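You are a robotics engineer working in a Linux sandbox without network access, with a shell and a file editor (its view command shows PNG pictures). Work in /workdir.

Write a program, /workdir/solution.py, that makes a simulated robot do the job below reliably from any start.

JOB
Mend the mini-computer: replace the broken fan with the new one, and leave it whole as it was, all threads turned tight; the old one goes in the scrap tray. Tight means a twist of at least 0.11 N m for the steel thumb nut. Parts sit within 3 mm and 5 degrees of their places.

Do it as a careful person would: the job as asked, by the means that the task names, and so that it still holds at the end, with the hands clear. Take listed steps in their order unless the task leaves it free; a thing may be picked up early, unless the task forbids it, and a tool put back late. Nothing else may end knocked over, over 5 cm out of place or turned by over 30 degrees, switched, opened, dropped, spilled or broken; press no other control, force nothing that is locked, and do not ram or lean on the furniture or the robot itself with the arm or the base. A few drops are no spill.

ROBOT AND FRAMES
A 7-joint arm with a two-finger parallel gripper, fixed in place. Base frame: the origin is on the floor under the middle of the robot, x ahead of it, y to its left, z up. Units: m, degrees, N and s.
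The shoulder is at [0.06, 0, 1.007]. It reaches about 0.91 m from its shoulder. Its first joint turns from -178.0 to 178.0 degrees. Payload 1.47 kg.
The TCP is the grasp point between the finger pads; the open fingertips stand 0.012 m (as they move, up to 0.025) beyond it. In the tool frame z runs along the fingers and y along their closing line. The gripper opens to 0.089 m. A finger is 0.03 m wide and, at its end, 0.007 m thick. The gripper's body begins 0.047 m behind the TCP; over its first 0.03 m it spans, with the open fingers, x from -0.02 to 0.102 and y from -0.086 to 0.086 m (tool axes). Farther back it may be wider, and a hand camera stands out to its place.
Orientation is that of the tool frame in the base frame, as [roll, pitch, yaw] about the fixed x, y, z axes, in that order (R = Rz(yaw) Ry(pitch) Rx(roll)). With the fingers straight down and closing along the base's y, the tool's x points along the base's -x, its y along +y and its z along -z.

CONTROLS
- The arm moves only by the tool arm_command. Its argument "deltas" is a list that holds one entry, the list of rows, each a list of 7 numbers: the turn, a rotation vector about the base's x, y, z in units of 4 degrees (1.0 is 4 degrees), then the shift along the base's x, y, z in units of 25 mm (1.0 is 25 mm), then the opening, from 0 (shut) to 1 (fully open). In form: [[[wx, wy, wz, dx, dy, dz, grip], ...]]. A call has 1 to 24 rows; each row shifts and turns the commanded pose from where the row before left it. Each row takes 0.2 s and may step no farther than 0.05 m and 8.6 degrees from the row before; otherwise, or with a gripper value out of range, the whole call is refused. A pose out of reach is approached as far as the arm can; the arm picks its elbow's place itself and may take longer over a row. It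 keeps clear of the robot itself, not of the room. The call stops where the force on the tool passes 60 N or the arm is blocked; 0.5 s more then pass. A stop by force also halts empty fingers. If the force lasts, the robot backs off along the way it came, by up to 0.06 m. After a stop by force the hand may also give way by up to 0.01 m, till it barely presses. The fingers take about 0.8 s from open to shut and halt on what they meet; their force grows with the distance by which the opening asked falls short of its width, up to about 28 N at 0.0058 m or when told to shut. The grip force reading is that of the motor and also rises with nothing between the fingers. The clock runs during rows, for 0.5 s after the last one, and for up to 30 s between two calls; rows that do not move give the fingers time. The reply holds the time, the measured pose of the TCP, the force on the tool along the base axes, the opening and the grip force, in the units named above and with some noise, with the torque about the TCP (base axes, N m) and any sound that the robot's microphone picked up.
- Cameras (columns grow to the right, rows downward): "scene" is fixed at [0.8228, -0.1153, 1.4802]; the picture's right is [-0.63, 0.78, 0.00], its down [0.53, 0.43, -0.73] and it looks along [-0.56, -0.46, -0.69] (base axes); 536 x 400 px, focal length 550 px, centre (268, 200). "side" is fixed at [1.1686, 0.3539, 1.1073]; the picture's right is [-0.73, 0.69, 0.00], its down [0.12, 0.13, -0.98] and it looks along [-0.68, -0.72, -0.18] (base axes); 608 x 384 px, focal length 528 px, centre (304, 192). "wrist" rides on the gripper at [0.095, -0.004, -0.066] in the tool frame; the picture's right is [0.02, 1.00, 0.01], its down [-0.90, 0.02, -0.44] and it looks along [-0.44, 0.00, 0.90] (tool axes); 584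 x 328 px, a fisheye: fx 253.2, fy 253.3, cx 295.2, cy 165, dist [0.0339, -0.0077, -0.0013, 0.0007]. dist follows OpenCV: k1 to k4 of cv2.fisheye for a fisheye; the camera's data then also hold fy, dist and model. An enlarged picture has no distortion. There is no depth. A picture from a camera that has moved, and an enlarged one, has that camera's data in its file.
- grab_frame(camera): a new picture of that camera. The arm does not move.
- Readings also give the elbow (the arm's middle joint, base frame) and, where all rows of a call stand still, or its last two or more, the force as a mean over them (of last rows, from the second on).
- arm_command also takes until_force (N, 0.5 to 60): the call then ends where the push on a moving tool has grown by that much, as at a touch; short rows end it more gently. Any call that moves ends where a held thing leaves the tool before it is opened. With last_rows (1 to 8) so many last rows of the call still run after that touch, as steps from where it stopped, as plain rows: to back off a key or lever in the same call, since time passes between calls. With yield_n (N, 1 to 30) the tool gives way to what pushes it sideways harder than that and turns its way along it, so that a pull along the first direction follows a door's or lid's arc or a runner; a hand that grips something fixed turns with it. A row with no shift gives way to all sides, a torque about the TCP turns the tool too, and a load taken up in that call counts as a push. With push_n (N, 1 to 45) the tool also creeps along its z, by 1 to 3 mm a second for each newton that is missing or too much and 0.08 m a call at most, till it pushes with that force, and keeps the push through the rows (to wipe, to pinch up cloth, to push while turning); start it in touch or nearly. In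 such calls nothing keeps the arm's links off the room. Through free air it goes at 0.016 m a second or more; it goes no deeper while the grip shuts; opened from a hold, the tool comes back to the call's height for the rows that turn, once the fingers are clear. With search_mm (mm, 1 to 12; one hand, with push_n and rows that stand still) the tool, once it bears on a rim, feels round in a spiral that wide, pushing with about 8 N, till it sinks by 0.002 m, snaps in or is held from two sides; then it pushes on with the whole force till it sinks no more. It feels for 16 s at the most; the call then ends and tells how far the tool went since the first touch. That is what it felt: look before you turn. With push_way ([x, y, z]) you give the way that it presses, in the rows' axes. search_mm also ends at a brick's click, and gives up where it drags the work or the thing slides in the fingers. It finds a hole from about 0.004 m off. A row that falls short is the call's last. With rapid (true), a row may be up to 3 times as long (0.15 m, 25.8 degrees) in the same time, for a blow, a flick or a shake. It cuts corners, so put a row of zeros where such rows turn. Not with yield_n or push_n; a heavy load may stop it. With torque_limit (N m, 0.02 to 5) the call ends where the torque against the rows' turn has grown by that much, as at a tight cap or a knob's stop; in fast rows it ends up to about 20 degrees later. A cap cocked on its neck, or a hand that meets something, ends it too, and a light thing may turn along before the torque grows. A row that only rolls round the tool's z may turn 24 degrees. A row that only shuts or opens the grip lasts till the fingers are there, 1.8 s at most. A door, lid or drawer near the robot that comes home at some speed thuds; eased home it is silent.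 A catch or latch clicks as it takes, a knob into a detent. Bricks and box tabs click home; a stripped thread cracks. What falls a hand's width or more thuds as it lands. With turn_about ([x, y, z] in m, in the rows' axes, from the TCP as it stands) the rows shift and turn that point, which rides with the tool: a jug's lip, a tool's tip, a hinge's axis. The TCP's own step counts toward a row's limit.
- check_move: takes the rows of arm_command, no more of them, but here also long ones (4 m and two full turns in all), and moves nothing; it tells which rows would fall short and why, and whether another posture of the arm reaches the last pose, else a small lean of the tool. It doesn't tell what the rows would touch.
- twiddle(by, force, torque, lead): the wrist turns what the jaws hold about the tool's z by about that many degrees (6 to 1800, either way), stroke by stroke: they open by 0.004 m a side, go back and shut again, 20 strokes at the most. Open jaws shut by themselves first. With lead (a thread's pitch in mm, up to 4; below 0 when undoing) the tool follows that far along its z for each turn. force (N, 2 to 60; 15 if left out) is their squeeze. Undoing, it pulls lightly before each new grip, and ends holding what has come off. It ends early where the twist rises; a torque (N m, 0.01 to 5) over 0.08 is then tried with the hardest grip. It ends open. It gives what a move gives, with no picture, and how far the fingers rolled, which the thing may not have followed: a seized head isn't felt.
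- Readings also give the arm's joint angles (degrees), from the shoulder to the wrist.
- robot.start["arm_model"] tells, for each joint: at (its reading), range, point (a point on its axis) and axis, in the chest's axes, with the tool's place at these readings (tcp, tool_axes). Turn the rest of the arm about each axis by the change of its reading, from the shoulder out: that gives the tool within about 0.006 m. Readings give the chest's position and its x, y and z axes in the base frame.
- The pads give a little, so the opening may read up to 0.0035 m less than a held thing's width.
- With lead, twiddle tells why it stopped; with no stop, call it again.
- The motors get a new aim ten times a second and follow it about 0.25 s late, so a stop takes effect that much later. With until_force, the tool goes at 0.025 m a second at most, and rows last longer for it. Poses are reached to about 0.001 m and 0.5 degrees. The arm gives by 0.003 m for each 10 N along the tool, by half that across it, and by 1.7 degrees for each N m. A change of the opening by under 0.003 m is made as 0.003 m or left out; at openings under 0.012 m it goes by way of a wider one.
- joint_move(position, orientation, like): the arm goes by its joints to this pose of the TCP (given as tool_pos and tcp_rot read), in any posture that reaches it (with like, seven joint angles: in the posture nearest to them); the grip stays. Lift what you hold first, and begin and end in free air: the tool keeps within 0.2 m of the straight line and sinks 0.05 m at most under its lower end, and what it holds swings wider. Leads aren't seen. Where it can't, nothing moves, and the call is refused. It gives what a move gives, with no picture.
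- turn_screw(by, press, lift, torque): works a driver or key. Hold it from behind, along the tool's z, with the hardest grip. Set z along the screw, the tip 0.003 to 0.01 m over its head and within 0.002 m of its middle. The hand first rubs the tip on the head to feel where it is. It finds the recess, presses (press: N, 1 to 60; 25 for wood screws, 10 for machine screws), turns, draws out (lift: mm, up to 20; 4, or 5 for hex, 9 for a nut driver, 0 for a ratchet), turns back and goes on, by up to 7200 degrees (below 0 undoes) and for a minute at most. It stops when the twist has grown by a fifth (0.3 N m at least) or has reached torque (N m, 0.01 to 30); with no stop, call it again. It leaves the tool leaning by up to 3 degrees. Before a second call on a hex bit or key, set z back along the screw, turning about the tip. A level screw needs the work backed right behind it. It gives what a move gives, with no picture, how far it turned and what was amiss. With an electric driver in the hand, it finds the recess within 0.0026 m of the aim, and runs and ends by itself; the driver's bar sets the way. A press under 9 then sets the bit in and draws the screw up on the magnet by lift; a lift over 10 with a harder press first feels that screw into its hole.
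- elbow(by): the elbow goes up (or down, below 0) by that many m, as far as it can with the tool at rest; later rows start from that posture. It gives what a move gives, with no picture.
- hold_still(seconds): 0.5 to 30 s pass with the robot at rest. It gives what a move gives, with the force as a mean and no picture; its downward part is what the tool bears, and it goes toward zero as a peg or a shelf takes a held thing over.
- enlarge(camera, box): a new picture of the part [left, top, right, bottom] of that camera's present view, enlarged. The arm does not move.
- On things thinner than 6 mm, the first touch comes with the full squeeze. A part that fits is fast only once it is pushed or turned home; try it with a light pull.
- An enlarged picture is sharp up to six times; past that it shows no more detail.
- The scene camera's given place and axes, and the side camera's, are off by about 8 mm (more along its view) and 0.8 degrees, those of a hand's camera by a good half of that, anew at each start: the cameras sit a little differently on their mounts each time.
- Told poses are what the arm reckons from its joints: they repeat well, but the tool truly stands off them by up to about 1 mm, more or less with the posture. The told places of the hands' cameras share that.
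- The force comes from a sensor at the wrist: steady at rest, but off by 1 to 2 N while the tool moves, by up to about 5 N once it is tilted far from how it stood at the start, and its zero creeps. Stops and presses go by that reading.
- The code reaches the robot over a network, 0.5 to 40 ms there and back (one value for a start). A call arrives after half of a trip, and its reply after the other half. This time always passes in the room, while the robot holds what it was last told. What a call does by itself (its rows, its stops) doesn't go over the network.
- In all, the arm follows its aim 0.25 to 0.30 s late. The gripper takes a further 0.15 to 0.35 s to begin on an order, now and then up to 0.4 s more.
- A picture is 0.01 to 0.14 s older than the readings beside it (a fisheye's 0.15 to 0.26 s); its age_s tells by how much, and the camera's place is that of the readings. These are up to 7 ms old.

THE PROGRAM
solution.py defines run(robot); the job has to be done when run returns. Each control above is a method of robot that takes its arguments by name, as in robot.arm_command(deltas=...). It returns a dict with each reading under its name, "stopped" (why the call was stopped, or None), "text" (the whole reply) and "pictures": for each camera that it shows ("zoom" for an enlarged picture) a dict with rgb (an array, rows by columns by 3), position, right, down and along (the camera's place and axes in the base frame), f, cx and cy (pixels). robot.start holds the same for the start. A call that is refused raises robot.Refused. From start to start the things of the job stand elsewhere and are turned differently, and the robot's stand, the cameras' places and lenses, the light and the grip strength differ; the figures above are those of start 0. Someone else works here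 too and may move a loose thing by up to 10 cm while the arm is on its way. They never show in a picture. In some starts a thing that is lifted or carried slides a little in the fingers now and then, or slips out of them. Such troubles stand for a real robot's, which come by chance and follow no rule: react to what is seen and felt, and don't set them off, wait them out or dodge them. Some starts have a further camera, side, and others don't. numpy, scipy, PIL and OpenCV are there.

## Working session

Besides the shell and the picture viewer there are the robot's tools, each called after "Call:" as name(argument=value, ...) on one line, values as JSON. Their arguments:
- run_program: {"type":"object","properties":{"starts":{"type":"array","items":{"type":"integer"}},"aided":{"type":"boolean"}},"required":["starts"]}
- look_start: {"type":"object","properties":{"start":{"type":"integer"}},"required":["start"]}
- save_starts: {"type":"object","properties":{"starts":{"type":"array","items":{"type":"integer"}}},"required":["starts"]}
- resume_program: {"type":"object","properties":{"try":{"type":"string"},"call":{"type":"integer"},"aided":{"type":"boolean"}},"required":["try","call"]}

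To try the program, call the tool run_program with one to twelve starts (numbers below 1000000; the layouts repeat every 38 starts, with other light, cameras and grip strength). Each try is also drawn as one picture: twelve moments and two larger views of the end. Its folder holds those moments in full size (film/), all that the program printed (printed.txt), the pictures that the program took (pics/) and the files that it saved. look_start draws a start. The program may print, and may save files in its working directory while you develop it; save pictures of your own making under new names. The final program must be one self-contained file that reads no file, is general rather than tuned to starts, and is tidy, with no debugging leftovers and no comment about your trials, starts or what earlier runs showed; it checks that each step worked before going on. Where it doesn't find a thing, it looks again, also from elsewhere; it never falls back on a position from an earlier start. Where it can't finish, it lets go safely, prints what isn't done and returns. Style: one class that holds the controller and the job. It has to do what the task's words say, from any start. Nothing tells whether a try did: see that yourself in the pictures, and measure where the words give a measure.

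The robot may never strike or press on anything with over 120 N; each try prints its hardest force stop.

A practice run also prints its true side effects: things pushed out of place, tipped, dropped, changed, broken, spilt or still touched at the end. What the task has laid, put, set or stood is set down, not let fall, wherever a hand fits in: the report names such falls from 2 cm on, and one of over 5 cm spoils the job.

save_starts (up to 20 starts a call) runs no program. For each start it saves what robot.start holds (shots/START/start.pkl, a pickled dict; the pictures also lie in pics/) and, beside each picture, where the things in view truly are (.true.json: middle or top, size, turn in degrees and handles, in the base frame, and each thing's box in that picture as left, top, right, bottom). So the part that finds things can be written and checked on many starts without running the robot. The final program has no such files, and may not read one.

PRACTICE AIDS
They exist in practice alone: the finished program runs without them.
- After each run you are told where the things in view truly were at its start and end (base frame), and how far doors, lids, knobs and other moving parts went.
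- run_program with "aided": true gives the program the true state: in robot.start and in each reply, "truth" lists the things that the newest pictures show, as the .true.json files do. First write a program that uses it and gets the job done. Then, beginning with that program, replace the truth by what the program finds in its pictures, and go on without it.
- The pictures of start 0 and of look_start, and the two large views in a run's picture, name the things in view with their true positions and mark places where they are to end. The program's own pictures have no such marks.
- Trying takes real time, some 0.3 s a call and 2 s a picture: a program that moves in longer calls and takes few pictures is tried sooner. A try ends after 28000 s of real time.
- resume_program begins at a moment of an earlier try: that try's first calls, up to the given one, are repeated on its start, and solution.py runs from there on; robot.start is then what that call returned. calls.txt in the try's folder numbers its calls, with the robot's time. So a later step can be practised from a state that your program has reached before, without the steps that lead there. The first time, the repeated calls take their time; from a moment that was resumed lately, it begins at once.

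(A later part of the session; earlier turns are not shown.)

```bash
cd /workdir && cat src/things.py
```

```text
# ---------------------------------------------------------------- the things of the job
# Sizes are given in mm for a computer of standard size; s and h scale them in plan and in
# height. A thing's frame lies in the middle of its underside, with x along its length.

CASE, COVER, FAN, CLAMP, TRAY = np.array([[90, 75], [90, 75], [30, 30], [56, 8], [62, 62]])
RIM, PLATE, FAN_SEAT, FAN_HEIGHT, STUD_TIP, NUT_HEIGHT = 55, 3, 22, 15, 63.3, 19
STUDS = np.array([[74, 59], [-74, -59]])
UPRIGHT, LYING, UPSIDE_DOWN = 0, 90, 180


def sized(s, h):
    return np.diag([s / 1000, s / 1000, h / 1000, 1.0])


def make_thing(name, s, h, edges, face, half, top, period, raised=(), cell=1.0, grip=(0, 0)):
    """grip: how wide the thing is between the fingers, and how high their tips then stand."""
    mm = np.array([s, s, h]) / 1000
    shape = np.vstack(edges)
    shape[:, POINT] *= mm
    shape[:, ROUNDING] /= 1000
    raised = [sized(s, h) @ box for box in raised]
    body = sized(s, h) @ block((0, 0, face / 2), (*half, face / 2))
    return SimpleNamespace(
        name=name, shape=shape, face=face * mm[2], half=np.array(half) * mm[0], top=top * mm[2],
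        period=period, has_front=period == 180, width=grip[0] * mm[0], tips=grip[1] * mm[2],
        raised=raised, blocks=raised + [body], hollow=[], screens=[], drums=[],
        cell=cell / 1000, sure=SURE, clarity=0.9, T=None, fallen=False)


def make_cover(s, h, slots=True):
    edges = [rectangle((0, 0), COVER, 2, 5, PLATE, ANY, FAR),
             rectangle((0, 0), COVER, 2, 10, PLATE, BRIGHT, NEAR)]
    if slots:
        edges += [rectangle((6.4 * i, 29.75 * j), (1.45, 12.75), 1, 8, PLATE, DARK)
                  for i in range(-8, 9) for j in (1, -1)]
    return make_thing("cover", s, h, edges, PLATE, COVER, 24, 180, [block((0, 0, 13), (29, 6, 12))],
                      cell=1.2 if slots else 2.5, grip=(10, 6.5))


def make_case(s, h):
    edges = [rectangle((0, 0), CASE - 1.2, 4, 4, RIM - 1.2, WARM, FAR, 1.2),
             inside_out(rectangle((0, 0), CASE - 1.8, 4, 6, RIM - 1.2, ANY, FAR, 1.2))]
    edges += [hexagon(stud, 5, RIM - 0.3, BRIGHT) for stud in STUDS]
    studs = [block((x, y, RIM), (2, 2, STUD_TIP - RIM)) for x, y in STUDS]
    case = make_thing("case", s, h, edges, RIM - 1.0, CASE, STUD_TIP, 180, studs, cell=1.2)
    case.hollow = case.raised + [sized(s, h) @ box for box in walls(CASE, RIM)]
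    case.screens, case.sure = [sized(s, h) @ box for box in walls(CASE, RIM - 3)], 0.5
    return case


def make_fan(name, s, h, label):
    edges = [rectangle((0, 0), FAN, 4, 3, FAN_HEIGHT, ANY, FAR),
             rectangle((0, 0), FAN, 4, 3, FAN_HEIGHT, BRIGHT, NEAR),
             circle((0, 0), 28.3, 48, FAN_HEIGHT, DARK),
             circle((0, 0), 9, 48, FAN_HEIGHT - 0.4, label)]
    edges += [circle(corner[:2], 2.15, 8, FAN_HEIGHT, DARK) for corner in box_corners(25, 25, [0])]
    return make_thing(name, s, h, edges, FAN_HEIGHT, FAN, FAN_HEIGHT, 90, grip=(60, 3.5))


def make_clamp(s, h):
    edges = [rectangle((0, 0), CLAMP - 0.6, 0.5, 2, PLATE - 0.6, BLUE, FAR, 0.6),
             rectangle((0, 0), CLAMP - 0.6, 0.5, 2, 0.6, BLUE, NEAR, 0.6)]
    edges += [inside_out(circle((x, 0), 3.1, 20, PLATE, *how))
              for x in (48, -48) for how in ((ANY, FAR), (BRIGHT, NEAR))]
    clamp = make_thing("clamp", s, h, edges, PLATE, CLAMP, 15.5, 180,
                       [block((0, 0, 9), (14, 6, 6.5))], grip=(12, 5))
    clamp.posts = [sized(s, h) @ block((x, 0, 0), (5, 5, 7)) for x in (48, -48)]
    return clamp


def make_nut(s, h):
    """A knurled head on a collar. It mirrors what is round it, so all of its outline is used."""
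    edges = [circle((0, 0), 7.65, 66, NUT_HEIGHT, ANY), circle((0, 0), 8.4, 40, 7.9, ANY),
             circle((0, 0), 6.15, 40, 0, ANY),
             flanks(8.5, np.linspace(8.5, 17.5, 8)), flanks(6.2, np.linspace(0.7, 6, 5))]
    nut = make_thing("nut", s, h, edges, NUT_HEIGHT, (9, 9), NUT_HEIGHT, 0, cell=0.6, grip=(16.7, 0))
    nut.drums = [sized(s, h) @ box for box in drum(8.3, 7.9, NUT_HEIGHT - 0.7) + drum(6.1, 0, 7.9)]
    set_posture(nut, UPRIGHT)
    return nut


def set_posture(nut, posture):
    """Tips the nut's model within its level frame; a lying nut has its top towards x."""
    middle = nut.width / 2 if posture == LYING else nut.top / 2
    nut.axis = pose((0, 0, middle)) @ turned((0, 1, 0), posture) @ pose((0, 0, -nut.top / 2))
    nut.posture, nut.has_front, nut.period = posture, posture == LYING, 90 * (posture == LYING)
    nut.tips = 0.0065 if posture == UPRIGHT else 0.002


def make_stud(s, h):
    """The tip of a stud, in the frame of a nut that is screwed home on it."""
    tip = STUD_TIP - RIM - PLATE
    return make_thing("stud", s, h, [circle((0, 0), 1.3, 32, tip, ANY)], tip, (2, 2), tip, 0,
                      cell=0.25)


def make_tray(s):
    edges = [rectangle((0, 0), TRAY, 12, 3, 23, WARM, FAR, 1.0),
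             rectangle((0, 0), TRAY, 12, 3, 1, WARM, NEAR, 1.0)]
    tray = make_thing("scrap tray", s, 1, edges, 23, TRAY, 28, 90, cell=2.0)
    tray.hollow = [sized(s, 1) @ box for box in walls(TRAY, 24)]
    tray.screens = [sized(s, 1) @ box for box in walls(TRAY - 2, 20)]
    return tray


def around(thing, T, margin):
    return apply(T, box_corners(*(thing.half + margin), [0, thing.face]))


def tumbles(thing):
    """Ways in which a fallen part may lie on others, as changes to its pose on the mat."""
    return [pose(UP * level) for level in (0.02, 0.04, 0.06)] + [
        pose(UP * (level + thing.half.mean() * np.sin(np.radians(tilt))))
        @ turned(heading(yaw), tilt)
        for level, tilt, yaw in product((0, 0.025), (12, 26, 40, 54), range(0, 360, 45))]


def measure(view, thing, second=None):
    """Renews a resting thing's pose from a view; tells whether it was found near the old one.

    A second view, from elsewhere, shows whether it lies askew or at another height.
    """
    if thing.drums:
        return measure_nut(view, thing)
    step = np.degrees(1.5 * thing.cell / np.hypot(*thing.half))
    guess = search(view, thing, thing.T, thing.half[0], np.arange(-6, 7) * step)[0]
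    stayed, strayed = (fit([view], thing, T, RESTING, scale=0.005) for T in (thing.T, guess.T))
    result = stayed if stayed.found > 0.94 * strayed.found else strayed
    if second is not None:
        result = fit([view, second], thing, result.T, ASKEW, WIDE_REACHES, scale=0.01)
    if result.quality >= thing.sure:
        thing.T = result.T
    return result.quality >= thing.sure


def measure_nut(view, nut):
    """The same for a nut, which may have fallen over."""
    options = [(nut.sure, nut.posture, nut.T)]
    for posture, turns in ((UPRIGHT, [0]), (LYING, range(0, 360, 10)), (UPSIDE_DOWN, [0])):
        set_posture(nut, posture)
        guess = search(view, nut, nut.T, 0.018, turns)[0]
        result = fit([view], nut, guess.T, RESTING * [1, 1, 0, 0, 0, posture == LYING], scale=0.01)
        options.append((result.quality - 0.08 * (posture != UPRIGHT), posture, result.T))
    merit, posture, nut.T = max(options, key=lambda option: option[0])
    set_posture(nut, posture)
    return merit > nut.sure


def fit_cover(views, T, scale, mount=None):
    """Fits the cover at the height of T, its size too: first by its outline, then by its slots."""
    change = np.eye(4)
    for slots, reaches in ((False, (0.012, 0.008, 0.004, 0.002)), (True, (0.0015, 0.001, 0.0006))):
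        result = fit(views, make_cover(scale, 1, slots), T, RESTING * [2, 2, 0, 0, 0, 1],
                     reaches[0 if mount is not None else -2:], 0.05, mount)
        T, scale, change = result.T, scale * result.scale, change @ result.mount
        for view in views:
            view.T = view.T @ result.mount
    return SimpleNamespace(T=T, scale=scale, mount=change, quality=result.quality)
```

```bash
cd /workdir && sed -n 1,480p src/job.py
```

```text
# ---------------------------------------------------------------- the controller and the job

TRIES = 8
MAP_CELL, MAP_COUNT = 0.004, 130
LEAD = 0.00075 / 360        # a nut's travel for each degree
TIGHT = 0.11                # N m
TRIAL_SHIFTS = np.array([[0, 0], [0, 0], [1, 0], [-1, 0], [0, 1], [0, -1]]) * 0.0008


class FanJob:
    """A step that is disturbed raises InterruptedError, and is then begun anew."""

    def __init__(self, robot):
        self.robot, self.now = robot, robot.start
        self.aim, self.opening = self.tool, FULL_OPENING
        joints = np.array(self.now["arm_model"]["point"]) + self.now["chest position"]
        self.shoulder, self.wrist = joints[1], apply(inverse(self.tool), joints[5])
        self.arm_length = np.linalg.norm(np.diff(joints[[1, 3, 5]], axis=0), axis=1).sum()
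        self.wide = make_view(self.now["pictures"]["wrist"])
        self.mount, self.correction = inverse(self.tool) @ self.wide.T, np.eye(4)
        self.held, self.in_hand, self.unloaded, self.snapped = None, None, self.force, False
        self.table = self.plan = self.mat = self.desk = None
        self.things, self.unknown, self.disturbed, self.undone = [], 0.0, False, []

    # ------------------------------------------------------------ moving

    @property
    def tool(self):
        T = pose(self.now["tool_pos"])
        T[:3, :3] = Rotation.from_euler("xyz", self.now["tcp_rot"], degrees=True).as_matrix()
        return T

    @property
    def force(self):
        return np.array(self.now.get("mean force", self.now["contact_force"]))

    @property
    def load(self):
        return self.force - self.unloaded

    def bearing(self, point):
        return np.degrees(np.arctan2(point[1] - self.shoulder[1], point[0] - self.shoulder[0]))

    def distance(self, points):
        return np.linalg.norm((points - self.shoulder)[..., :2], axis=-1)

    def roll(self, T):
        """How far the hand is turned from facing away from the robot."""
        return wrap(yaw_of(T) - self.bearing(T[:3, 3]))

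    def stretch(self, T):
        """How far a pose of the tool lies beyond the arm's easy reach."""
        x, y, z = apply(inverse(T), self.shoulder)
        span = np.hypot(np.hypot(x, y) - np.hypot(*self.wrist[:2]), z - self.wrist[2])
        return max(0.0, span - self.arm_length + 0.025)

    def within_reach(self, T):
        return shifted(T, -1.2 * self.stretch(T) * heading(self.bearing(T[:3, 3])))

    def follow(self, poses, **options):
        """One row for each pose. Tells whether a limit among the options ended the move."""
        for first in range(0, len(poses), 24):
            part = poses[first:first + 24]
            rows = [[*(rotation_between(a, b) / 4), *((b - a)[:3, 3] / 0.025),
                     self.opening / FULL_OPENING] for a, b in zip([self.aim] + part, part)]
            self.now = self.robot.arm_command(deltas=[np.round(rows, 7).tolist()], **options)
            self.aim, stop = part[-1], self.now["stopped"]
            self.snapped |= "snap" in (self.now.get("heard") or "")
            if stop and "until_force" in options and "asked" in stop:
                z = self.tool[2, 3]
                self.aim = at_height(min(part, key=lambda T: abs(T[2, 3] - z)), z)
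                return True
            if "search_mm" in options:
                self.aim = self.tool
            elif stop or "out of reach" in self.now["text"]:
                self.aim = self.tool
                if stop and "torque_limit" in options and ("torque" in stop or "twist" in stop):
                    return True
                raise InterruptedError(stop or "a pose is out of reach")
        return False

    def move(self, T, step=0.035, hold=0, **options):
        """Along a straight line; the hand turns by the way that keeps its camera off the robot."""
        ends = self.aim, T
        yaws = [self.bearing(end[:3, 3]) + self.roll(end) for end in ends]
        leans = [pose(yaw=-yaw) @ shifted(end, -end[:3, 3]) for yaw, end in zip(yaws, ends)]
        tilt, swing, shift = rotation_between(*leans), yaws[1] - yaws[0], (T - self.aim)[:3, 3]
        count = int(max(np.linalg.norm(shift) / step, (np.linalg.norm(tilt) + abs(swing)) / 8)) + 1
        poses = [pose(self.aim[:3, 3] + k * shift, yaws[0] + k * swing) @ turned(tilt, k) @ leans[0]
                 for k in np.arange(1, count + 1) / count]
        return self.follow(poses + poses[-1:] * hold, **options)

    def rise(self, by, **options):
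        return self.move(shifted(self.aim, UP * by), **options)

    def settle(self, T):
        """Goes to T as closely as the arm's steps of a millimetre and half a degree allow."""
        self.move(T, hold=2)
        for _ in range(3):
            miss, turn = (self.tool - T)[:3, 3], rotation_between(T, self.tool)
            miss = T[:3, :3] @ beyond(miss @ T[:3, :3], 0.0007)
            turn = T[:3, :3] @ beyond(turn @ T[:3, :3], 0.45)
            if not (miss.any() or turn.any()):
                break
            self.aim = pose(T[:3, 3] + 0.7 * miss) @ turned(turn, 0.7) @ shifted(T, -T[:3, 3])
            self.move(T, hold=2)

    def advance(self, T, force=3.0, step=0.001):
        """Sinks towards T till the tool bears on something; tells whether it does."""
        while True:
            before = self.tool[2, 3]
            if not self.move(T, step=step, until_force=force):
                return False
            if before - self.tool[2, 3] < 0.0005:
                return True

    def approach(self, T):
        """Comes down to T from right above it; tells whether the way was free."""
        self.move(at_height(T, self.aim[2, 3]), step=0.012)
        if self.advance(T, force=5, step=0.004):
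            return False
        self.settle(T)
        return True

    def set_opening(self, opening):
        opening = min(opening, FULL_OPENING)
        if opening != self.opening:
            self.opening = opening
            self.follow([self.aim] * 3)

    # ------------------------------------------------------------ keeping clear

    def cells(self, points):
        index = np.rint((points[..., :2] - self.plan[0, 0, :2]) / MAP_CELL).astype(np.int32)
        return np.clip(index, 0, 2 * MAP_COUNT)

    def heights(self, margin, without=None, hollow=False):
        """A map of how high the known things stand over the table, as solids or as open boxes."""
        heights = np.zeros(self.plan.shape[:2], np.float32)
        boxes = [apply(thing.T @ box, box_corners(1, 1, [-1, 1])) for thing in self.things
                 if thing.T is not None and thing is not self.held and thing is not without
                 for box in (thing.hollow if hollow and thing.hollow else thing.blocks)]
        for corners in sorted(boxes, key=lambda corners: corners[:, 2].max()):
            outline = cv2.convexHull(np.ascontiguousarray(self.cells(corners)[:, ::-1]))
            cv2.fillConvexPoly(heights, outline, float(corners[:, 2].max() - self.table))
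        size = 2 * round(margin / MAP_CELL) + 1
        return cv2.dilate(heights, cv2.getStructuringElement(cv2.MORPH_ELLIPSE, (size, size)))

    def sunk(self, T, hull, heights):
        """How much higher the tool has to be than at T for the hull to clear the map."""
        points = apply(T, hull)
        i, j = self.cells(points).T
        return np.max(self.table + heights[i, j] - points[:, 2])

    def travel(self, T):
        """Goes to T, or as near over it as is clear, above everything on the way."""
        load = [self.in_hand @ self.held.blocks[-1]] if self.held else []
        hull = hand_hull(self.now["grip_width"], load)
        heights = np.maximum(self.heights(0.016), self.unknown)
        yaws = [self.bearing(end[:3, 3]) + self.roll(end) for end in (self.aim, T)]
        level = -np.inf
        for k in np.linspace(0, 1, 40):
            frame = pose((1 - k) * self.aim[:3, 3] + k * T[:3, 3], (1 - k) * yaws[0] + k * yaws[1])
            for yaw, end in zip(yaws, (self.aim, T)):
                between = frame @ inverse(pose(end[:3, 3], yaw)) @ end
                level = max(level, between[2, 3] + self.sunk(between, hull, heights) + 0.012)
        step = 0.02 if self.held else 0.035
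        if self.aim[2, 3] < level - 0.002:
            self.move(at_height(self.aim, level), step)
        if T[2, 3] < level:
            self.move(at_height(T, level), step)
        self.move(shifted(T, UP * max(0.0, self.sunk(T, hull, heights) + 0.012)), step, hold=2)

    # ------------------------------------------------------------ looking

    def look(self, points=None):
        """A picture from the hand at rest, enlarged to the points if there are any."""
        for _ in range(5):
            before = self.tool
            self.now = self.robot.hold_still(seconds=0.5)
            if np.allclose(self.tool[:3, 3], before[:3, 3], atol=0.00021) and \
                    np.linalg.norm(rotation_between(before, self.tool)) < 0.18:
                break
        if points is None:
            picture = self.robot.grab_frame(camera="wrist")["pictures"]["wrist"]
        else:
            pixels = project(self.wide, points, self.tool @ self.mount)
            height, middle = self.wide.rgb.shape[0], self.wide.centre[0]
            first, last = np.array([middle - 210, 0]), np.array([middle + 210, height])
            low = np.clip(pixels.min(axis=0), first, last - 80)
            high = np.clip(pixels.max(axis=0), low + 80, last)
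            box = [int(value) for value in (*low, *high)]
            picture = self.robot.enlarge(camera="wrist", box=box)["pictures"]["zoom"]
        view = make_view(picture, self.correction)
        view.tool = view.T @ inverse(self.mount)
        view.blocks = [view.tool @ box for box in hand_blocks(self.now["grip_width"])]
        view.blocks += self.screens()
        return view

    def screens(self):
        return [thing.T @ box for thing in self.things for box in thing.screens]

    def bird_pose(self, point, height):
        """The tool's pose for a look straight down on a point."""
        camera = hand_pose(point + UP * height, self.bearing(point) - 90)
        return self.within_reach(camera @ inverse(self.mount))

    def look_at(self, thing):
        """A picture of a thing from where the open hand is about to take it."""
        self.set_opening(FULL_OPENING)
        above = apply(thing.T, (0, 0, thing.face)) + UP * (0.05 + thing.half[0] / 2)
        yaw = yaw_of(self.grasp(thing) if thing.width else thing.T)
        if abs(self.roll(pose(above, yaw))) > 135:
            yaw = self.bearing(above)
        self.travel(self.within_reach(hand_pose(above, yaw)))
        return self.look(around(thing, thing.T, 0.015))

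    def inspect(self, thing):
        """Measures a thing near where it was last seen; tells whether it is there."""
        for _ in range(3):
            before, view = thing.T, self.look_at(thing)
            seen = measure(view, thing)
            if apart(before, thing.T) < 0.01:
                break
        if thing.drums or not thing.width:
            return seen
        inward = heading(yaw_of(self.aim) + np.copysign(90, self.roll(self.aim)))
        self.travel(shifted(self.aim, 0.06 * inward))
        seen = measure(view, thing, self.look(around(thing, thing.T, 0.015)))
        for level in (self.table, self.table + thing.home[2, 3]):
            if -0.006 < around(thing, thing.T, 0)[:4, 2].max() - level < 0.003:
                thing.T = levelled(thing.T, level)
        return seen and tilt_of(thing.T) < 55

    def sweep(self, spot=None):
        """Yields places and pictures of them from high above, till all of the mat was seen."""
        unseen = self.desk & (self.distance(self.plan) < 0.85)
        self.set_opening(FULL_OPENING)
        for _ in range(9):
            if spot is None:
                density = cv2.GaussianBlur(unseen.astype(np.float32), (0, 0), 0.06 / MAP_CELL)
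                if density.max() < 0.02:
                    return
                spot = self.plan[np.unravel_index(density.argmax(), density.shape)]
            self.travel(self.bird_pose(spot - 0.04 * heading(self.bearing(spot)), 0.33))
            view = self.look(spot + box_corners(0.17, 0.17, [0]))
            yield spot, view
            shown = ndimage.binary_erosion(shows(view, self.plan), iterations=6)
            unseen &= np.abs(self.plan - spot).max(axis=-1) > np.where(shown, 0.21, 0.07)
            spot = None

    def glints(self, view, nut):
        """Poses on the level surfaces in view at which a small spot stands out as a nut would."""
        floor = self.heights(0, nut, hollow=True)
        grid = self.plan + UP * (floor[..., None] + nut.top / 2)
        score = spottiness(colours_at(view, project(view, grid), 1.5))
        level = ndimage.morphological_gradient(floor, 5) < 0.008
        score *= level & shows(view, grid) & self.desk & ((self.unknown == 0) | (floor > 0))
        peaks = (score == ndimage.maximum_filter(score, 9)) & (score > 0.07)
        return [pose(point - UP * nut.top / 2) for point in grid[peaks][np.argsort(-score[peaks])]]

    def matches(self, view, thing, spot):
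        """Poses round a spot at which the view seems to show the thing, the likeliest first."""
        if thing.drums:
            return self.glints(view, thing)
        step = np.degrees(0.003 / np.hypot(*thing.half))
        turns = np.arange(-thing.period / 2, thing.period / 2, step)
        flat = pose(spot, self.bearing(spot) if thing.T is None else yaw_of(thing.T))
        guesses = search(view, thing, flat, 0.22, turns, keep=3)
        if thing.fallen and apart(flat, thing.T) < 0.05:
            guesses += [search(view, thing, flat @ T, 0.08, turns)[0] for T in tumbles(thing)]
        freedom = (2 * ASKEW, WIDE_REACHES) if thing.fallen else (RESTING, REACHES)
        results = [fit([view], thing, guess.T, *freedom) for guess in guesses if guess.score > 0.5]
        return [result.T for result in sorted(results, key=lambda result: -result.found)
                if result.quality > SURE / 2]

    def find(self, thing):
        """Looks for a thing where it was last seen, and then all over the mat."""
        last = thing.T
        twins = [other.T for other in self.things
                 if other.width == thing.width and other is not thing and other.T is not None]
        for spot, view in self.sweep(None if last is None else at_height(last, self.table)[:3, 3]):
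            tried = []
            for T in self.matches(view, thing, spot):
                if len(tried) < 3 and self.desk[tuple(self.cells(T[:3, 3]))] and \
                        all(apart(T, other) > 0.015 for other in twins + tried):
                    thing.T = T
                    if self.inspect(thing):
                        thing.fallen = False
                        return
                    thing.T = last
                    tried.append(T)
        raise InterruptedError(f"the {thing.name} is not to be seen")

    def locate(self, thing):
        if thing.T is None or thing.fallen or not self.inspect(thing):
            self.find(thing)

    def check_hold(self, view):
        """Measures how the held thing sits in the fingers: it may have slid or swung in them."""
        thing, best = self.held, None
        if self.has_lost():
            raise InterruptedError(f"the {thing.name} has slipped from the fingers")
        doubt, pads = GRIPPED * [1, 1, 1, 1, 1, thing.period > 0], pose((0, 0, 0.012))
        for swing, x in product((0, -10, 10, -22, 22), (0, -0.005, 0.005)):
            swung = pads @ turned((0, 1, 0), swing) @ inverse(pads) @ self.in_hand
            for z in (0, 0.003, 0.006, 0.009):
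                result = fit([view], thing, view.tool @ pose((x, 0, z)) @ swung, doubt)
                if best is None or result.quality > best.quality + 0.02:
                    best = result
            if best.quality > 0.93 * thing.clarity:
                break
        if best.quality >= SURE:
            self.in_hand = inverse(view.tool) @ best.T
        view.blocks += [view.tool @ self.in_hand @ box for box in thing.blocks]

    def has_lost(self):
        return self.held is not None and self.now["grip_width"] < self.held.width / 2

    # ------------------------------------------------------------ taking and setting down

    def grip_pose(self, thing, lean):
        """The tool's pose in the frame of a thing that it grips."""
        tips = thing.tips + 0.012 * np.sin(np.radians(lean))
        return hand_pose((0, 0, tips), 0, lean) @ pose((0, 0, -tip_length(thing.width)))

    def grasp(self, thing, goal=None):
        """The best of the tool's poses for taking a thing: clear, in reach and upright."""
        hull, heights = hand_hull(thing.width + 0.014), self.heights(0.004, thing, hollow=True)
        edges, options = apply(thing.T, thing.shape[::5, POINT]), []
        for turn, lean in product(range(0, 360, thing.period or 30), range(0, 30, 3)):
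            grip = self.grip_pose(thing, lean)
            T = thing.T @ pose(yaw=turn) @ grip
            reach = self.stretch(T) + (0 if goal is None else self.stretch(goal @ grip))
            cost = lean + 1500 * reach + 2 * max(0, abs(self.roll(T)) - 125)
            cost += 15 * (turn > 0) if thing.has_front else 0.02 * abs(self.roll(T))
            cost += 60 * hidden((T @ self.mount)[:3, 3], edges, self.screens()).mean()
            cost += 20000 * max(0, self.sunk(T, hull, heights))
            cost += 500 * max(0, self.sunk(T, hull, self.unknown))
            options.append((cost, T))
        return min(options, key=lambda option: option[0])[1]

    def close_on(self, thing):
        self.unloaded = self.force
        self.set_opening(0.0)
        if not -0.003 < self.now["grip_width"] - thing.width < (0.007 if thing.drums else 0.003):
            self.set_opening(max(self.now["grip_width"], thing.width) + 0.01)
            raise InterruptedError(f"the fingers missed the {thing.name}")

    def reach_round(self, thing, T):
        """Brings the fingers down on both sides of a thing."""
        out, depth = thing.T[:3, 2], thing.top - thing.tips
        hover = shifted(T, out * (depth + 0.004))
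        self.set_opening(thing.width + 0.014)
        self.travel(hover)
        if not self.approach(hover) or self.advance(T, step=0.002):
            short = (self.tool - T)[:3, 3] @ out
            if short > depth / 3:
                raise InterruptedError(f"something is in the way to the {thing.name}")
            T = shifted(T, out * (short + 0.0035))
        self.settle(T)

    def take_up(self, thing):
        """Notes that the thing now rides with the tool, its x along the fingers' faces."""
        turn = yaw_of(inverse(thing.T) @ self.tool)
        seen = inverse(self.tool) @ thing.T @ pose(yaw=turn)
        pitch = np.degrees(np.arctan2(seen[2, 0], seen[0, 0]))
        self.held, self.in_hand = thing, hand_pose(seen[:3, 3] * (1, 0, 1), 0, pitch)
        if thing.drums:
            thing.axis = pose(yaw=-turn) @ thing.axis

    def gauge(self, thing):
        """Measures a thing between the open fingers, and how large it appears from there."""
        view, before = self.look(around(thing, thing.T, 0.008)), thing.T
        if not measure(view, thing) or apart(thing.T, before) > 0.004:
            raise InterruptedError(f"the {thing.name} is no longer where it was")
        doubt = RESTING * [1, 1, 0, 0, 0, thing.period > 0]
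        result = fit([view], thing, thing.T, doubt, scale=0.02)
        thing.T, thing.clarity = result.T, result.quality
        thing.shape[:, :2] *= result.scale

    def seize(self, thing, T):
        self.reach_round(thing, T)
        self.gauge(thing)
        self.close_on(thing)
        self.take_up(thing)

    def holds_fast(self):
        """Tries what the fingers grip with a light pull."""
        rest = self.aim
        for _ in range(4):
            self.rise(0.001, hold=3)
            if -self.load[2] > 1.8:
                self.move(rest)
                return True
        return False

    def lift(self):
        """Lifts the held thing clear, but gives it back if the computer comes along."""
        rest, thing = self.aim, self.held
        self.rise(0.016, step=0.002, hold=3)
        if -self.load[2] > (7 if thing is self.cover else 4):
            self.move(rest, step=0.002)
            self.release((rest @ self.in_hand)[2, 3])
            raise InterruptedError(f"the {thing.name} is stuck")

    def pick(self, thing, goal):
        self.seize(thing, self.grasp(thing, goal))
        self.lift()

    def carry(self, goal):
        """Brings the held thing over the goal and returns a picture of both."""
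        self.travel(goal @ inverse(self.in_hand))
        points = around(self.held, self.tool @ self.in_hand, 0.012)
        return self.look(np.vstack([points, around(self.held, goal, 0.012)]))

    def lower_onto(self, goal, above):
        """Lowers the held thing till it rests, giving way to a chamfer; tells the gap that is left."""
        T = goal @ inverse(self.in_hand)
        if not self.approach(shifted(T, UP * above)):
            return self.tool[2, 3] - T[2, 3]
        self.unloaded = self.force
        for remaining in (2, 1, 0):
            if not self.advance(at_height(self.aim, T[2, 3] - 0.008)):
                raise InterruptedError(f"the {self.held.name} has come to rest on nothing")
            aside = self.load * (1, 1, 0)
            if np.linalg.norm(aside) < 1.3 or not remaining:
                return self.tool[2, 3] - T[2, 3]
            self.move(shifted(self.aim, 0.0009 * aside / np.linalg.norm(aside)), hold=2)

    def feel_in(self):
        """Rubs the held thing round on its pins till it sinks; tells how far it has sunk."""
        before = self.tool[2, 3]
        self.follow([self.aim] * 4, push_n=6, search_mm=3)
        return before - self.tool[2, 3]

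    def release(self, height):
        """Lets go of the held thing, which rests at that height, and takes the fingers clear."""
        thing, self.held = self.held, None
        thing.T = levelled(self.tool @ self.in_hand, height)
        self.set_opening(self.now["grip_width"] + 0.009)
        self.rise(thing.top - thing.tips + 0.008, step=0.006)
        self.travel(self.aim)

    def parking_place(self, thing, keep_off=None):
        """A pose on the bare mat with room for the thing and the hand, near to where it is."""
        heights = self.heights(0.008, thing)
        free = self.mat & (heights == 0)
        if keep_off is not None:
            free &= np.any(np.abs(apply(inverse(keep_off), self.plan)[..., :2]) > 1.05, axis=-1)
        room = ndimage.distance_transform_edt(free) * MAP_CELL
        spots = self.plan[::2, ::2][free[::2, ::2]]
        outline = apply(thing.blocks[-1], np.mgrid[-1:1:7j, -1:1:7j, 0:1].reshape(3, -1).T)
        far = self.distance(spots)
        base = np.linalg.norm((spots - thing.T[:3, 3])[:, :2], axis=1)
        base += 3 * np.maximum(0, far - 0.67) + 3 * np.maximum(0, 0.36 - far) + 9 * (far > 0.74)
        wanted = 0.025 if thing is self.cover else 0.045
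        yaws, costs = yaw_of(self.case.T) + np.arange(-120, 61, 15), []
        for yaw in yaws:
            i, j = self.cells(spots[:, None] + apply(pose(yaw=yaw), outline)).T
            cramped = np.maximum(0, 1 - room[i, j] / wanted)
            costs.append(base + 0.6 * cramped.max(axis=0) ** 2 + 2 * cramped.mean(axis=0)
                         + 5 * np.any(heights[i, j] > 0, axis=0)
                         + 0.0005 * abs(yaw - yaw_of(self.case.T)))
        costs = np.array(costs)
        hull, grip = hand_hull(thing.width + 0.014), self.grip_pose(thing, 0)
        for index in np.argsort(costs, axis=None)[:3000]:
            turn, spot = np.unravel_index(index, costs.shape)
            T = pose(spots[spot], yaws[turn])
            if self.sunk(T @ grip, hull, np.maximum(heights, self.unknown)) < 0 and \
                    abs(self.roll(T)) < 120 and self.stretch(T @ self.grip_pose(thing, 15)) == 0:
                return T
        raise InterruptedError(f"there is no room for the {thing.name}")

    def set_down(self, goal):
        self.check_hold(self.carry(goal))
        if self.lower_onto(goal, 0.006) > 0.003:
            self.mat &= np.linalg.norm(self.plan - goal[:3, 3], axis=-1) > 0.03
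```

```bash
cd /workdir && sed -n 481,990p src/job.py
```

```text
            raise InterruptedError(f"something lies where the {self.held.name} was to go")
        self.release(self.table)

    def on_mat(self, thing):
        return not thing.fallen and around(thing, thing.T, 0)[:4, 2].max() < self.table + 0.004

    def put_aside(self, thing):
        if self.held is not thing:
            self.locate(thing)
            if self.on_mat(thing):
                return
        for_cover = None
        if thing.drums:
            for_cover = self.parking_place(self.cover) @ self.cover.blocks[-1]
        goal = self.parking_place(thing, for_cover)
        if self.held is not thing:
            self.pick(thing, goal)
        self.set_down(goal)

    # ------------------------------------------------------------ getting to know the place

    def find_computer(self):
        """Finds the cover from two places high above it; returns its pose and its scale."""
        level = self.robot.start["tool_pos"][2] - 0.25
        scene = make_view(self.robot.grab_frame(camera="scene")["pictures"]["scene"])
        pixel = dark_spot(scene)
        guess = on_plane(scene, scene.centre if pixel is None else pixel, level)
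        aside = heading(self.bearing(guess) + 90)
        for spot in (guess + k * aside for k in (0, 0.2, -0.2, 0.4, -0.4)):
            T, bearing = self.bird_pose(spot, 0.38), self.bearing(spot)
            angles = Rotation.from_matrix(T[:3, :3]).as_euler("xyz", degrees=True)
            self.now = self.robot.joint_move(position=T[:3, 3].tolist(), orientation=angles.tolist(),
                                             like=[float(bearing), 10, 0, 90, 0, 50, 0])
            self.aim = T
            first = self.look(spot + box_corners(0.2, 0.2, [0]))
            match = search(first, make_cover(1, 1, False), pose(spot), 0.18,
                           bearing + np.arange(-90, 90, 3), np.geomspace(0.74, 1.36, 17))[0]
            match = fit_cover([first], match.T, match.scale)
            if match.quality < SURE:
                continue
            seen = match.T[:3, 3]
            way = aside * np.sign(aside @ (seen - first.T[:3, 3]))
            self.move(shifted(T, 0.1 * way), hold=2)
            second = self.look(seen + box_corners(0.17, 0.17, [0]))
            outline = make_cover(match.scale, 1, False)
            other = fit_cover([second], search(second, outline, match.T, 0.04, [0])[0].T, match.scale)
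            if other.quality >= SURE:
                base = (second.T - first.T)[:3, 3]
                depth = base @ base / (base @ (base - other.T[:3, 3] + seen))
                place = first.T[:3, 3] + depth * (seen - first.T[:3, 3])
                yaw = self.bearing(place) + wrap(yaw_of(match.T) - self.bearing(place), 180)
                return pose(place, yaw), match.scale * depth
        raise InterruptedError("the computer is not to be seen")

    def feel_height(self, point, yaw):
        """The height of the surface near a point, by a touch with the shut fingers."""
        self.set_opening(0.0)
        T = hand_pose(point + UP * (tip_length(0) + 0.022), yaw)
        self.move(at_height(T, self.aim[2, 3]))
        self.move(T, step=0.02)
        if not self.advance(shifted(T, -0.045 * UP)):
            raise InterruptedError("the fingers feel nothing where a surface was seen")
        height = self.tool[2, 3] - tip_length(0)
        self.rise(0.09)
        self.set_opening(FULL_OPENING)
        return height

    def correct_mount(self, change):
        self.correction, self.mount = self.correction @ change, self.mount @ change

    def calibrate(self, T, scale):
        """Learns how the camera truly sits on the hand, from looks at the cover and a touch."""
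        centre, views = T[:3, 3], []
        bearing = self.bearing(centre)
        for roll, aside, height in ((0, 0.06, 0.13), (0, -0.06, 0.13), (-105, 0, 0.09),
                                    (0, 0, 0.09), (105, 0, 0.09)):
            point = centre + aside * heading(bearing + 90) + UP * height
            self.move(self.within_reach(hand_pose(point, bearing + roll)), hold=2)
            views.append(self.look(around(make_cover(scale, 1), T, 0.012)))
        result = fit_cover(views, T, scale, MOUNT)
        if result.quality < SURE:
            raise InterruptedError("the looks at the cover don't agree")
        self.correct_mount(result.mount)
        spots = apply(result.T, np.array([[0, 0.052, 0], [0, -0.052, 0]]) * result.scale)
        spot = min(spots, key=lambda point: np.linalg.norm(point - self.shoulder)) + UP * PLATE / 1000
        higher = self.feel_height(spot, yaw_of(T)) - spot[2]
        self.correct_mount(inverse(self.mount) @ pose((0, 0, -higher)) @ self.mount)
        return shifted(result.T, UP * (higher + PLATE / 1000)), result.scale

    def map_mat(self):
        """Maps the bare mat, and takes whatever else stands on it to rise steeply from it."""
        self.plan[..., 2] = self.table
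        mat = np.zeros(self.plan.shape[:2], bool)
        for view in self.overviews:
            colour, pixels = mat_colour(view.rgb), project(view, self.plan)
            if colour is not None:
                mat |= mat_mask(colours_at(view, pixels, 1.0), colour) & in_picture(view, pixels)
        self.mat = largest(ndimage.binary_opening(mat, iterations=2) | (self.heights(0.016) > 0))
        outline = cv2.convexHull(cv2.findNonZero(self.mat.astype(np.uint8)))
        self.desk = cv2.fillConvexPoly(np.zeros(mat.shape, np.uint8), outline, 1) > 0
        depth = ndimage.distance_transform_edt(~self.mat) * MAP_CELL
        self.unknown = np.clip(2 * depth - 0.01, 0, 0.26) * self.desk

    def find_tray(self):
        """The tray is the big red thing on the mat; its size is measured from right above it."""
        grid, red = self.plan + UP * 0.023, np.zeros(self.mat.shape, bool)
        for view in self.overviews:
            tint = chroma(colours_at(view, project(view, grid), 1.0))[..., 0]
            red |= (tint < -0.45) & shows(view, grid)
        patch = largest(ndimage.binary_opening(red & (self.unknown > 0), iterations=3))
        for spot, view in self.sweep(self.plan[patch].mean(axis=0) if patch.any() else None):
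            match = search(view, make_tray(1), pose(spot), 0.15, np.arange(0, 90, 3),
                           np.geomspace(0.75, 1.3, 19))[0]
            result = fit([view], make_tray(match.scale), match.T, RESTING, scale=0.05)
            floor = colours_at(view, project(view, plan_grid(result.T[:3, 3], 3, 0.01)), 1.0)
            if result.quality >= SURE and np.median(chroma(floor)[..., 0]) < -0.3:
                self.tray = make_tray(match.scale * result.scale)
                self.tray.T = result.T
                self.things.append(self.tray)
                return
        raise InterruptedError("the scrap tray is not to be seen")

    def make_computer(self, top, s):
        """The models of the computer's parts, from the pose of the cover's top face."""
        h = (top[2, 3] - self.table) / (RIM + PLATE) * 1000
        self.mm = np.array([s, s, h]) / 1000
        self.case, self.cover, self.clamp = make_case(s, h), make_cover(s, h), make_clamp(s, h)
        self.old_fan = make_fan("broken fan", s, h, BRIGHT)
        self.new_fan = make_fan("new fan", s, h, BLUE)
        self.nuts, self.stud = [make_nut(s, h), make_nut(s, h)], make_stud(s, h)
        self.things = [self.case, self.cover, self.clamp, self.old_fan, self.new_fan, *self.nuts]
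        self.case.T = at_height(top, self.table)
        self.cover.home = pose(self.mm * (0, 0, RIM))
        self.clamp.home = pose(self.mm * (0, 0, FAN_SEAT + FAN_HEIGHT))
        self.old_fan.home = self.new_fan.home = pose(self.mm * (0, 0, FAN_SEAT))
        for nut, stud in zip(self.nuts, STUDS):
            nut.home, nut.caught_at = pose(self.mm * (*stud, RIM + PLATE)), np.inf
        for thing in (self.cover, *self.nuts):
            thing.T = self.case.T @ thing.home

    def survey(self):
        top, scale = self.calibrate(*self.find_computer())
        self.table = top[2, 3] - (RIM + PLATE) / 1000
        centre = at_height(top, self.table)[:3, 3]
        self.plan, self.overviews = plan_grid(centre, MAP_COUNT, MAP_CELL), []
        self.make_computer(top, scale)
        for turn, aside in ((115, 0.16), (-90, 0.12), (-135, 0.28)):
            self.travel(self.bird_pose(centre + aside * heading(self.bearing(centre) + turn), 0.42))
            self.overviews.append(self.look())
        self.map_mat()
        spot = self.parking_place(self.nuts[0])
        self.travel(hand_pose(spot[:3, 3] + UP * 0.14, yaw_of(spot)))
        self.table = self.feel_height(spot[:3, 3], yaw_of(spot))
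        self.make_computer(top, scale)
        self.map_mat()

    def find_new_fan(self):
        self.find(self.new_fan)
        self.map_mat()

    # ------------------------------------------------------------ the nuts

    def plan_strokes(self, nut, place):
        """The lean and the half width of the widest strokes that the arm can make at a place."""
        bearing = self.bearing(place)
        for lean, swing in [(0, 108)] + [(lean, 48) for lean in range(3, 30, 3)]:
            ends = [pose(place, bearing + k * swing) @ self.grip_pose(nut, lean) for k in (1, -1)]
            if max(map(self.stretch, ends)) < 0.005:
                break
        return lean, swing

    def wind(self, nut, degrees, lead=0.0, pace=18.0, **options):
        """Turns the hand about the nut's axis; above zero is the way that undoes."""
        if self.aim[2, 2] > -0.999:
            pace = min(pace, 5.0)
        count, axis = int(abs(degrees) / pace) + 1, nut.T[:3, 3]
        poses = [pose(axis + UP * lead * angle, angle) @ pose(-axis) @ self.aim
                 for angle in np.arange(1, count + 1) * degrees / count]
        start = self.roll(self.aim)
        stopped = self.follow(poses, rapid=pace > 8, **options)
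        nut.T = shifted(nut.T, UP * lead * (self.roll(self.aim) - start))
        return stopped

    def begin_stroke(self, nut, way):
        """Swings the open fingers round the nut to where a stroke that way begins."""
        lean, swing = self.plan_strokes(nut, nut.T[:3, 3])
        yaw = self.bearing(nut.T[:3, 3]) - way * swing
        T = pose(nut.T[:3, 3], yaw) @ self.grip_pose(nut, lean)
        self.set_opening(nut.width + 0.009)
        self.wind(nut, self.roll(T) - self.roll(self.aim))
        self.settle(T)

    def centre_on(self, nut, way):
        """Finds the nut's axis from both ends of a stroke, so that the camera's errors cancel."""
        lean, swing = self.plan_strokes(nut, nut.T[:3, 3])
        yaw = self.bearing(nut.T[:3, 3]) + way * min(swing, 72)
        self.reach_round(nut, pose(nut.T[:3, 3], yaw) @ self.grip_pose(nut, lean))
        views = [self.look(around(nut, nut.T, 0.008))]
        self.begin_stroke(nut, way)
        views.append(self.look(around(nut, nut.T, 0.008)))
        result = fit(views, nut, nut.T, ASKEW * [1, 1, 1, 0, 0, 0], (0.002, 0.001, 0.001))
        if result.quality >= SURE / 2:
            nut.T = result.T

    def on_stud(self, nut):
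        off = inverse(self.case.T @ nut.home) @ nut.T
        return self.held is not nut and np.hypot(*off[:2, 3]) < 0.005 and abs(off[2, 3]) < 0.012

    def find_on_stud(self, nut):
        """Looks for the closed case and a nut; tells whether the nut is on its stud."""
        if self.held is not nut:
            before, riders = self.cover.T, [self.case, *filter(self.on_stud, self.nuts)]
            self.locate(self.cover)
            for thing in riders:
                thing.T = levelled(self.cover.T @ inverse(before) @ thing.T, thing.T[2, 3])
            self.locate(nut)
        return self.on_stud(nut)

    def unscrew(self, nut):
        swing = self.plan_strokes(nut, nut.T[:3, 3])[1]
        for _ in range(3600 // (2 * swing)):
            self.begin_stroke(nut, 1)
            self.close_on(nut)
            self.wind(nut, 2 * swing, LEAD)
            if not self.holds_fast():
                nut.T = shifted(nut.T, UP * 0.004)
                return self.take_up(nut)
        raise InterruptedError("the nut doesn't come off")

    def remove_nut(self, nut):
        if self.find_on_stud(nut):
            self.centre_on(nut, 1)
            self.unscrew(nut)
        self.put_aside(nut)

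    def tip_up(self, nut):
        """Tips a fallen nut by a quarter turn, or first lays it where that can be done."""
        T = self.grasp(nut)
        turn = wrap(yaw_of(T) - yaw_of(nut.T)) if nut.posture == LYING else 0
        if abs(turn) > 1 or tilt_of(T) < 176:
            place = self.parking_place(nut)[:3, 3]
            self.seize(nut, T)
            self.lift()
            return self.set_down(pose(place, self.bearing(place) + turn / 2))
        self.seize(nut, T @ pose((0.008, 0, 0)))
        self.lift()
        # Only near the cover's edge is there room for the hand to lie that low.
        spots = apply(self.cover.T, self.mm * [[k * x, k * y, PLATE] for k in (1, -1)
                                               for x, y in ((70, -55), (70, 0), (0, 58))])
        tipped = turned((0, -1, 0), 78) @ pose((0, 0, -0.009))
        goals = [pose(spot + UP * 0.0105, self.bearing(spot) + turn) @ tipped
                 for spot in spots for turn in (-55, 55)]
        hull = hand_hull(nut.width + 0.009)
        heights = np.maximum(self.heights(0.008), self.unknown)
        goal = min(goals, key=lambda T: 0.01 * self.distance(T[:3, 3]) + self.sunk(
            T @ inverse(self.in_hand), hull, heights))
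        self.travel(goal @ inverse(self.in_hand))
        self.lower_onto(goal, 0.008)
        self.release(spots[0, 2])

    def stand_up(self, nut):
        for _ in range(6):
            if nut.posture == UPRIGHT:
                return
            if self.held is nut:
                self.put_aside(nut)
            else:
                self.tip_up(nut)
            self.locate(nut)
        raise InterruptedError("the nut doesn't stand up")

    def start_nut(self, nut):
        """Sets a nut on its stud and turns it till the thread has caught."""
        place = (self.case.T @ nut.home)[:3, 3]
        swing = self.plan_strokes(nut, place)[1]
        seat = pose(place, self.bearing(place) + swing)
        if self.held is not nut:
            self.pick(nut, seat)
        for shift in TRIAL_SHIFTS:
            view = self.carry(seat)
            self.check_hold(view)
            stud = fit([view], self.stud, search(view, self.stud, seat, 0.002, [0])[0].T,
                       RESTING * [1, 1, 0, 0, 0, 0], (0.0005, 0.0004))
            goal = (stud.T if stud.quality >= SURE else seat) @ pose((*shift, 0))
            self.lower_onto(goal, self.stud.top + 0.003)
            nut.T = pose((self.aim @ self.in_hand)[:3, 3])
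            self.rise(-0.0008)
            self.wind(nut, -2 * swing, LEAD, pace=8)
            if self.holds_fast():
                self.held, nut.caught_at = None, nut.T[2, 3]
                return
        self.put_aside(nut)
        raise InterruptedError("the nut's thread doesn't catch")

    def turn_hard(self, nut):
        """Turns on slowly while the pads slip, or till the twist is ample; tells the twist."""
        self.begin_stroke(nut, -1)
        unloaded, highest = self.now["torque"][2], [0.0] * 3
        self.close_on(nut)
        for _ in range(16):
            self.wind(nut, -6, pace=3)
            highest = sorted([*highest, self.now["torque"][2] - unloaded])[1:]
            if np.mean(highest) > 2 * TIGHT:
                break
        return np.mean(highest)

    def tighten(self, nut):
        """Runs a nut down and turns it tight; tells the twist that was reached."""
        swing, twists = self.plan_strokes(nut, nut.T[:3, 3])[1], []
        for _ in range(3600 // (2 * swing)):
            self.begin_stroke(nut, -1)
            self.close_on(nut)
            if self.wind(nut, -2 * swing, LEAD, torque_limit=0.08):
                twists = [self.turn_hard(nut)]
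                while 0.7 * TIGHT < twists[-1] < 1.6 * TIGHT and len(twists) < 3:
                    twists.append(self.turn_hard(nut))
                if twists[-1] > 0.7 * TIGHT:
                    return max(twists)
        raise InterruptedError("the nut doesn't come down")

    def fasten(self, nut):
        if self.find_on_stud(nut):
            self.centre_on(nut, -1)
        else:
            self.stand_up(nut)
            self.start_nut(nut)
        reached = self.tighten(nut)
        if nut.T[2, 3] > nut.caught_at - 0.0012:
            self.unscrew(nut)
            raise InterruptedError("the nut jams in its first turns")
        if reached < TIGHT:
            self.undone.append(f"a nut took only {reached:.2f} N m before the pads slipped")
        self.take_up(nut)
        self.release(nut.T[2, 3])

    # ------------------------------------------------------------ inside the case

    def learn_seat(self, thing):
        """Finds a part in the open case and notes where it belongs."""
        self.locate(self.case)
        view = self.look(around(self.case, self.case.T, 0.005))
        guess = search(view, thing, self.case.T @ thing.home, 0.06, [0])[0]
        result = fit([view], thing, guess.T, RESTING, scale=0.005)
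        if result.quality < SURE or not measure(view, self.case):
            raise InterruptedError(f"the {thing.name} is not to be seen in the case")
        thing.T, thing.home = result.T, pose((inverse(self.case.T) @ result.T)[:3, 3])
        if thing is self.clamp:
            self.case.hollow += [thing.home @ post for post in thing.posts]
        else:
            self.new_fan.home = thing.home

    def in_tray(self, thing):
        """Looks whether a thing lies on the tray's floor."""
        self.locate(self.tray)
        self.locate(thing)
        corners = apply(inverse(self.tray.T), around(thing, thing.T, 0))
        return np.all(np.abs(corners[:, :2]) < self.tray.half) and thing.T[2, 3] < self.table + 0.012

    def scrap(self, thing):
        if self.held is not thing and self.in_tray(thing):
            return
        floor = self.table + 0.004
        goals = [at_height(self.tray.T, floor) @ pose(yaw=turn) for turn in range(0, 360, 90)]
        hull, heights = hand_hull(thing.width + 0.009), self.heights(0.004, self.tray)
        grip = self.grip_pose(thing, 0)
        goal = min(goals, key=lambda T: abs(self.roll(T)) + 10 * max(0, abs(self.roll(T)) - 130)
                   + 1e5 * max(0, self.sunk(T @ grip, hull, heights) + 0.002)
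                   + 1e4 * max(0, self.sunk(T @ grip, hull, self.unknown)))
        if self.held is not thing:
            self.pick(thing, goal)
        self.travel(goal @ inverse(self.in_hand))
        view = self.look(around(self.tray, self.tray.T, 0.01))
        self.check_hold(view)
        within = inverse(self.tray.T) @ goal
        if not measure(view, self.tray):
            self.put_aside(thing)
            raise InterruptedError("the scrap tray is no longer where it was")
        if self.lower_onto(at_height(self.tray.T @ within, floor), 0.028) > 0.006:
            raise InterruptedError(f"the {thing.name} doesn't reach the tray's floor")
        self.release(floor)
        if not self.in_tray(thing):
            raise InterruptedError(f"the {thing.name} doesn't lie in the tray")

    def press_home(self):
        """Presses the held part down, ever harder and straight; tells whether it has snapped in."""
        rest = self.aim
        for _ in range(40):
            if self.snapped or self.load[2] > 51:
                break
            self.move(shifted(self.aim, (*(self.load[:2] * 0.0002), -0.0015)), step=0.0008, hold=3)
        self.move(at_height(rest, self.tool[2, 3]), step=0.003, hold=2)
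        self.snapped = self.holds_fast()
        return self.snapped

    def in_place(self, thing):
        """Whether a part sits where it belongs: the clamp was felt, the others are looked at."""
        if thing is self.clamp:
            return self.snapped
        self.locate(thing)
        if thing is not self.cover:
            self.locate(self.case)
        off = inverse(self.case.T @ thing.home) @ thing.T
        turn = max(tilt_of(off), abs(wrap(yaw_of(off), thing.period)))
        return np.linalg.norm(off[:3, 3]) < 0.0025 and turn < 2.5

    def insert(self, thing):
        """Lowers the held part into its place; tells whether it has gone in."""
        play = 0.003 if thing is self.clamp else 0.0015
        for _ in range(4):
            self.travel(self.case.T @ thing.home @ inverse(self.in_hand))
            view = self.look(np.vstack([around(self.case, self.case.T, 0.005)[4:],
                                        around(thing, self.tool @ self.in_hand, 0.008)]))
            self.check_hold(view)
            if thing is not self.cover and not measure(view, self.case):
                break
            self.snapped = False
            gap = self.lower_onto(self.case.T @ thing.home, 0.012)
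            if play < gap < 0.009:
                gap -= self.feel_in()
            if gap <= play and (thing is not self.clamp or self.press_home()):
                return True
        return False

    def install(self, thing):
        if self.held is not thing and not self.on_mat(thing):
            if self.in_place(thing):
                return
            self.put_aside(thing)
        if self.held is not thing:
            self.locate(self.case)
            self.locate(thing)
            self.pick(thing, self.case.T @ thing.home)
        if not self.insert(thing):
            self.put_aside(thing)
            raise InterruptedError(f"the {thing.name} doesn't go in")
        self.release((self.case.T @ thing.home)[2, 3])
        if not self.in_place(thing):
            raise InterruptedError(f"the {thing.name} doesn't sit in its place")

    # ------------------------------------------------------------ the job

    def recover(self):
        """Gets the hand into free air after a step was disturbed."""
        self.now = self.robot.hold_still(seconds=1.5)
        if self.has_lost():
            thing, self.held = self.held, None
            thing.T, thing.fallen = levelled(self.tool @ self.in_hand, self.table), True
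        if self.held:
            self.lift()
        else:
            self.set_opening(max(self.opening, self.now["grip_width"] + 0.009))
            self.rise(0.02, step=0.005)

    def attempt(self, step, *arguments):
        for _ in range(TRIES):
            try:
                if self.disturbed:
                    self.recover()
                self.disturbed = False
                step(*arguments)
                return True
            except (InterruptedError, self.robot.Refused) as trouble:
                print(f"Disturbed: {trouble}")
                self.disturbed = True
        return False

    def let_go(self):
        """Sets down whatever is still held, and takes the hand clear."""
        if self.held and not self.attempt(self.put_aside, self.held) and self.held:
            self.advance(at_height(self.aim, self.table), step=0.002)
            self.release(self.table)
        self.set_opening(max(self.opening, self.now["grip_width"] + 0.009))
        self.rise(0.08, step=0.01)

    def steps(self):
        yield "finding the computer", self.survey
        yield "finding the scrap tray", self.find_tray
        yield "finding the new fan", self.find_new_fan
        for nut in self.nuts:
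            yield "taking off the nuts", self.remove_nut, nut
        yield "taking off the cover", self.put_aside, self.cover
        yield "finding the clamp", self.learn_seat, self.clamp
        yield "taking out the clamp", self.put_aside, self.clamp
        yield "finding the broken fan", self.learn_seat, self.old_fan
        yield "scrapping the broken fan", self.scrap, self.old_fan
        for part in (self.new_fan, self.clamp, self.cover):
            yield f"fitting the {part.name}", self.install, part
        for nut in self.nuts:
            yield "tightening the nuts", self.fasten, nut

    def work(self):
        for name, *step in self.steps():
            if not self.attempt(*step):
                self.undone.append(f"{name}, and all that comes after it")
                break
        self.attempt(self.let_go)
        print(f"Not done: {'; '.join(self.undone)}." if self.undone else "Done.")


def run(robot):
    FanJob(robot).work()
```

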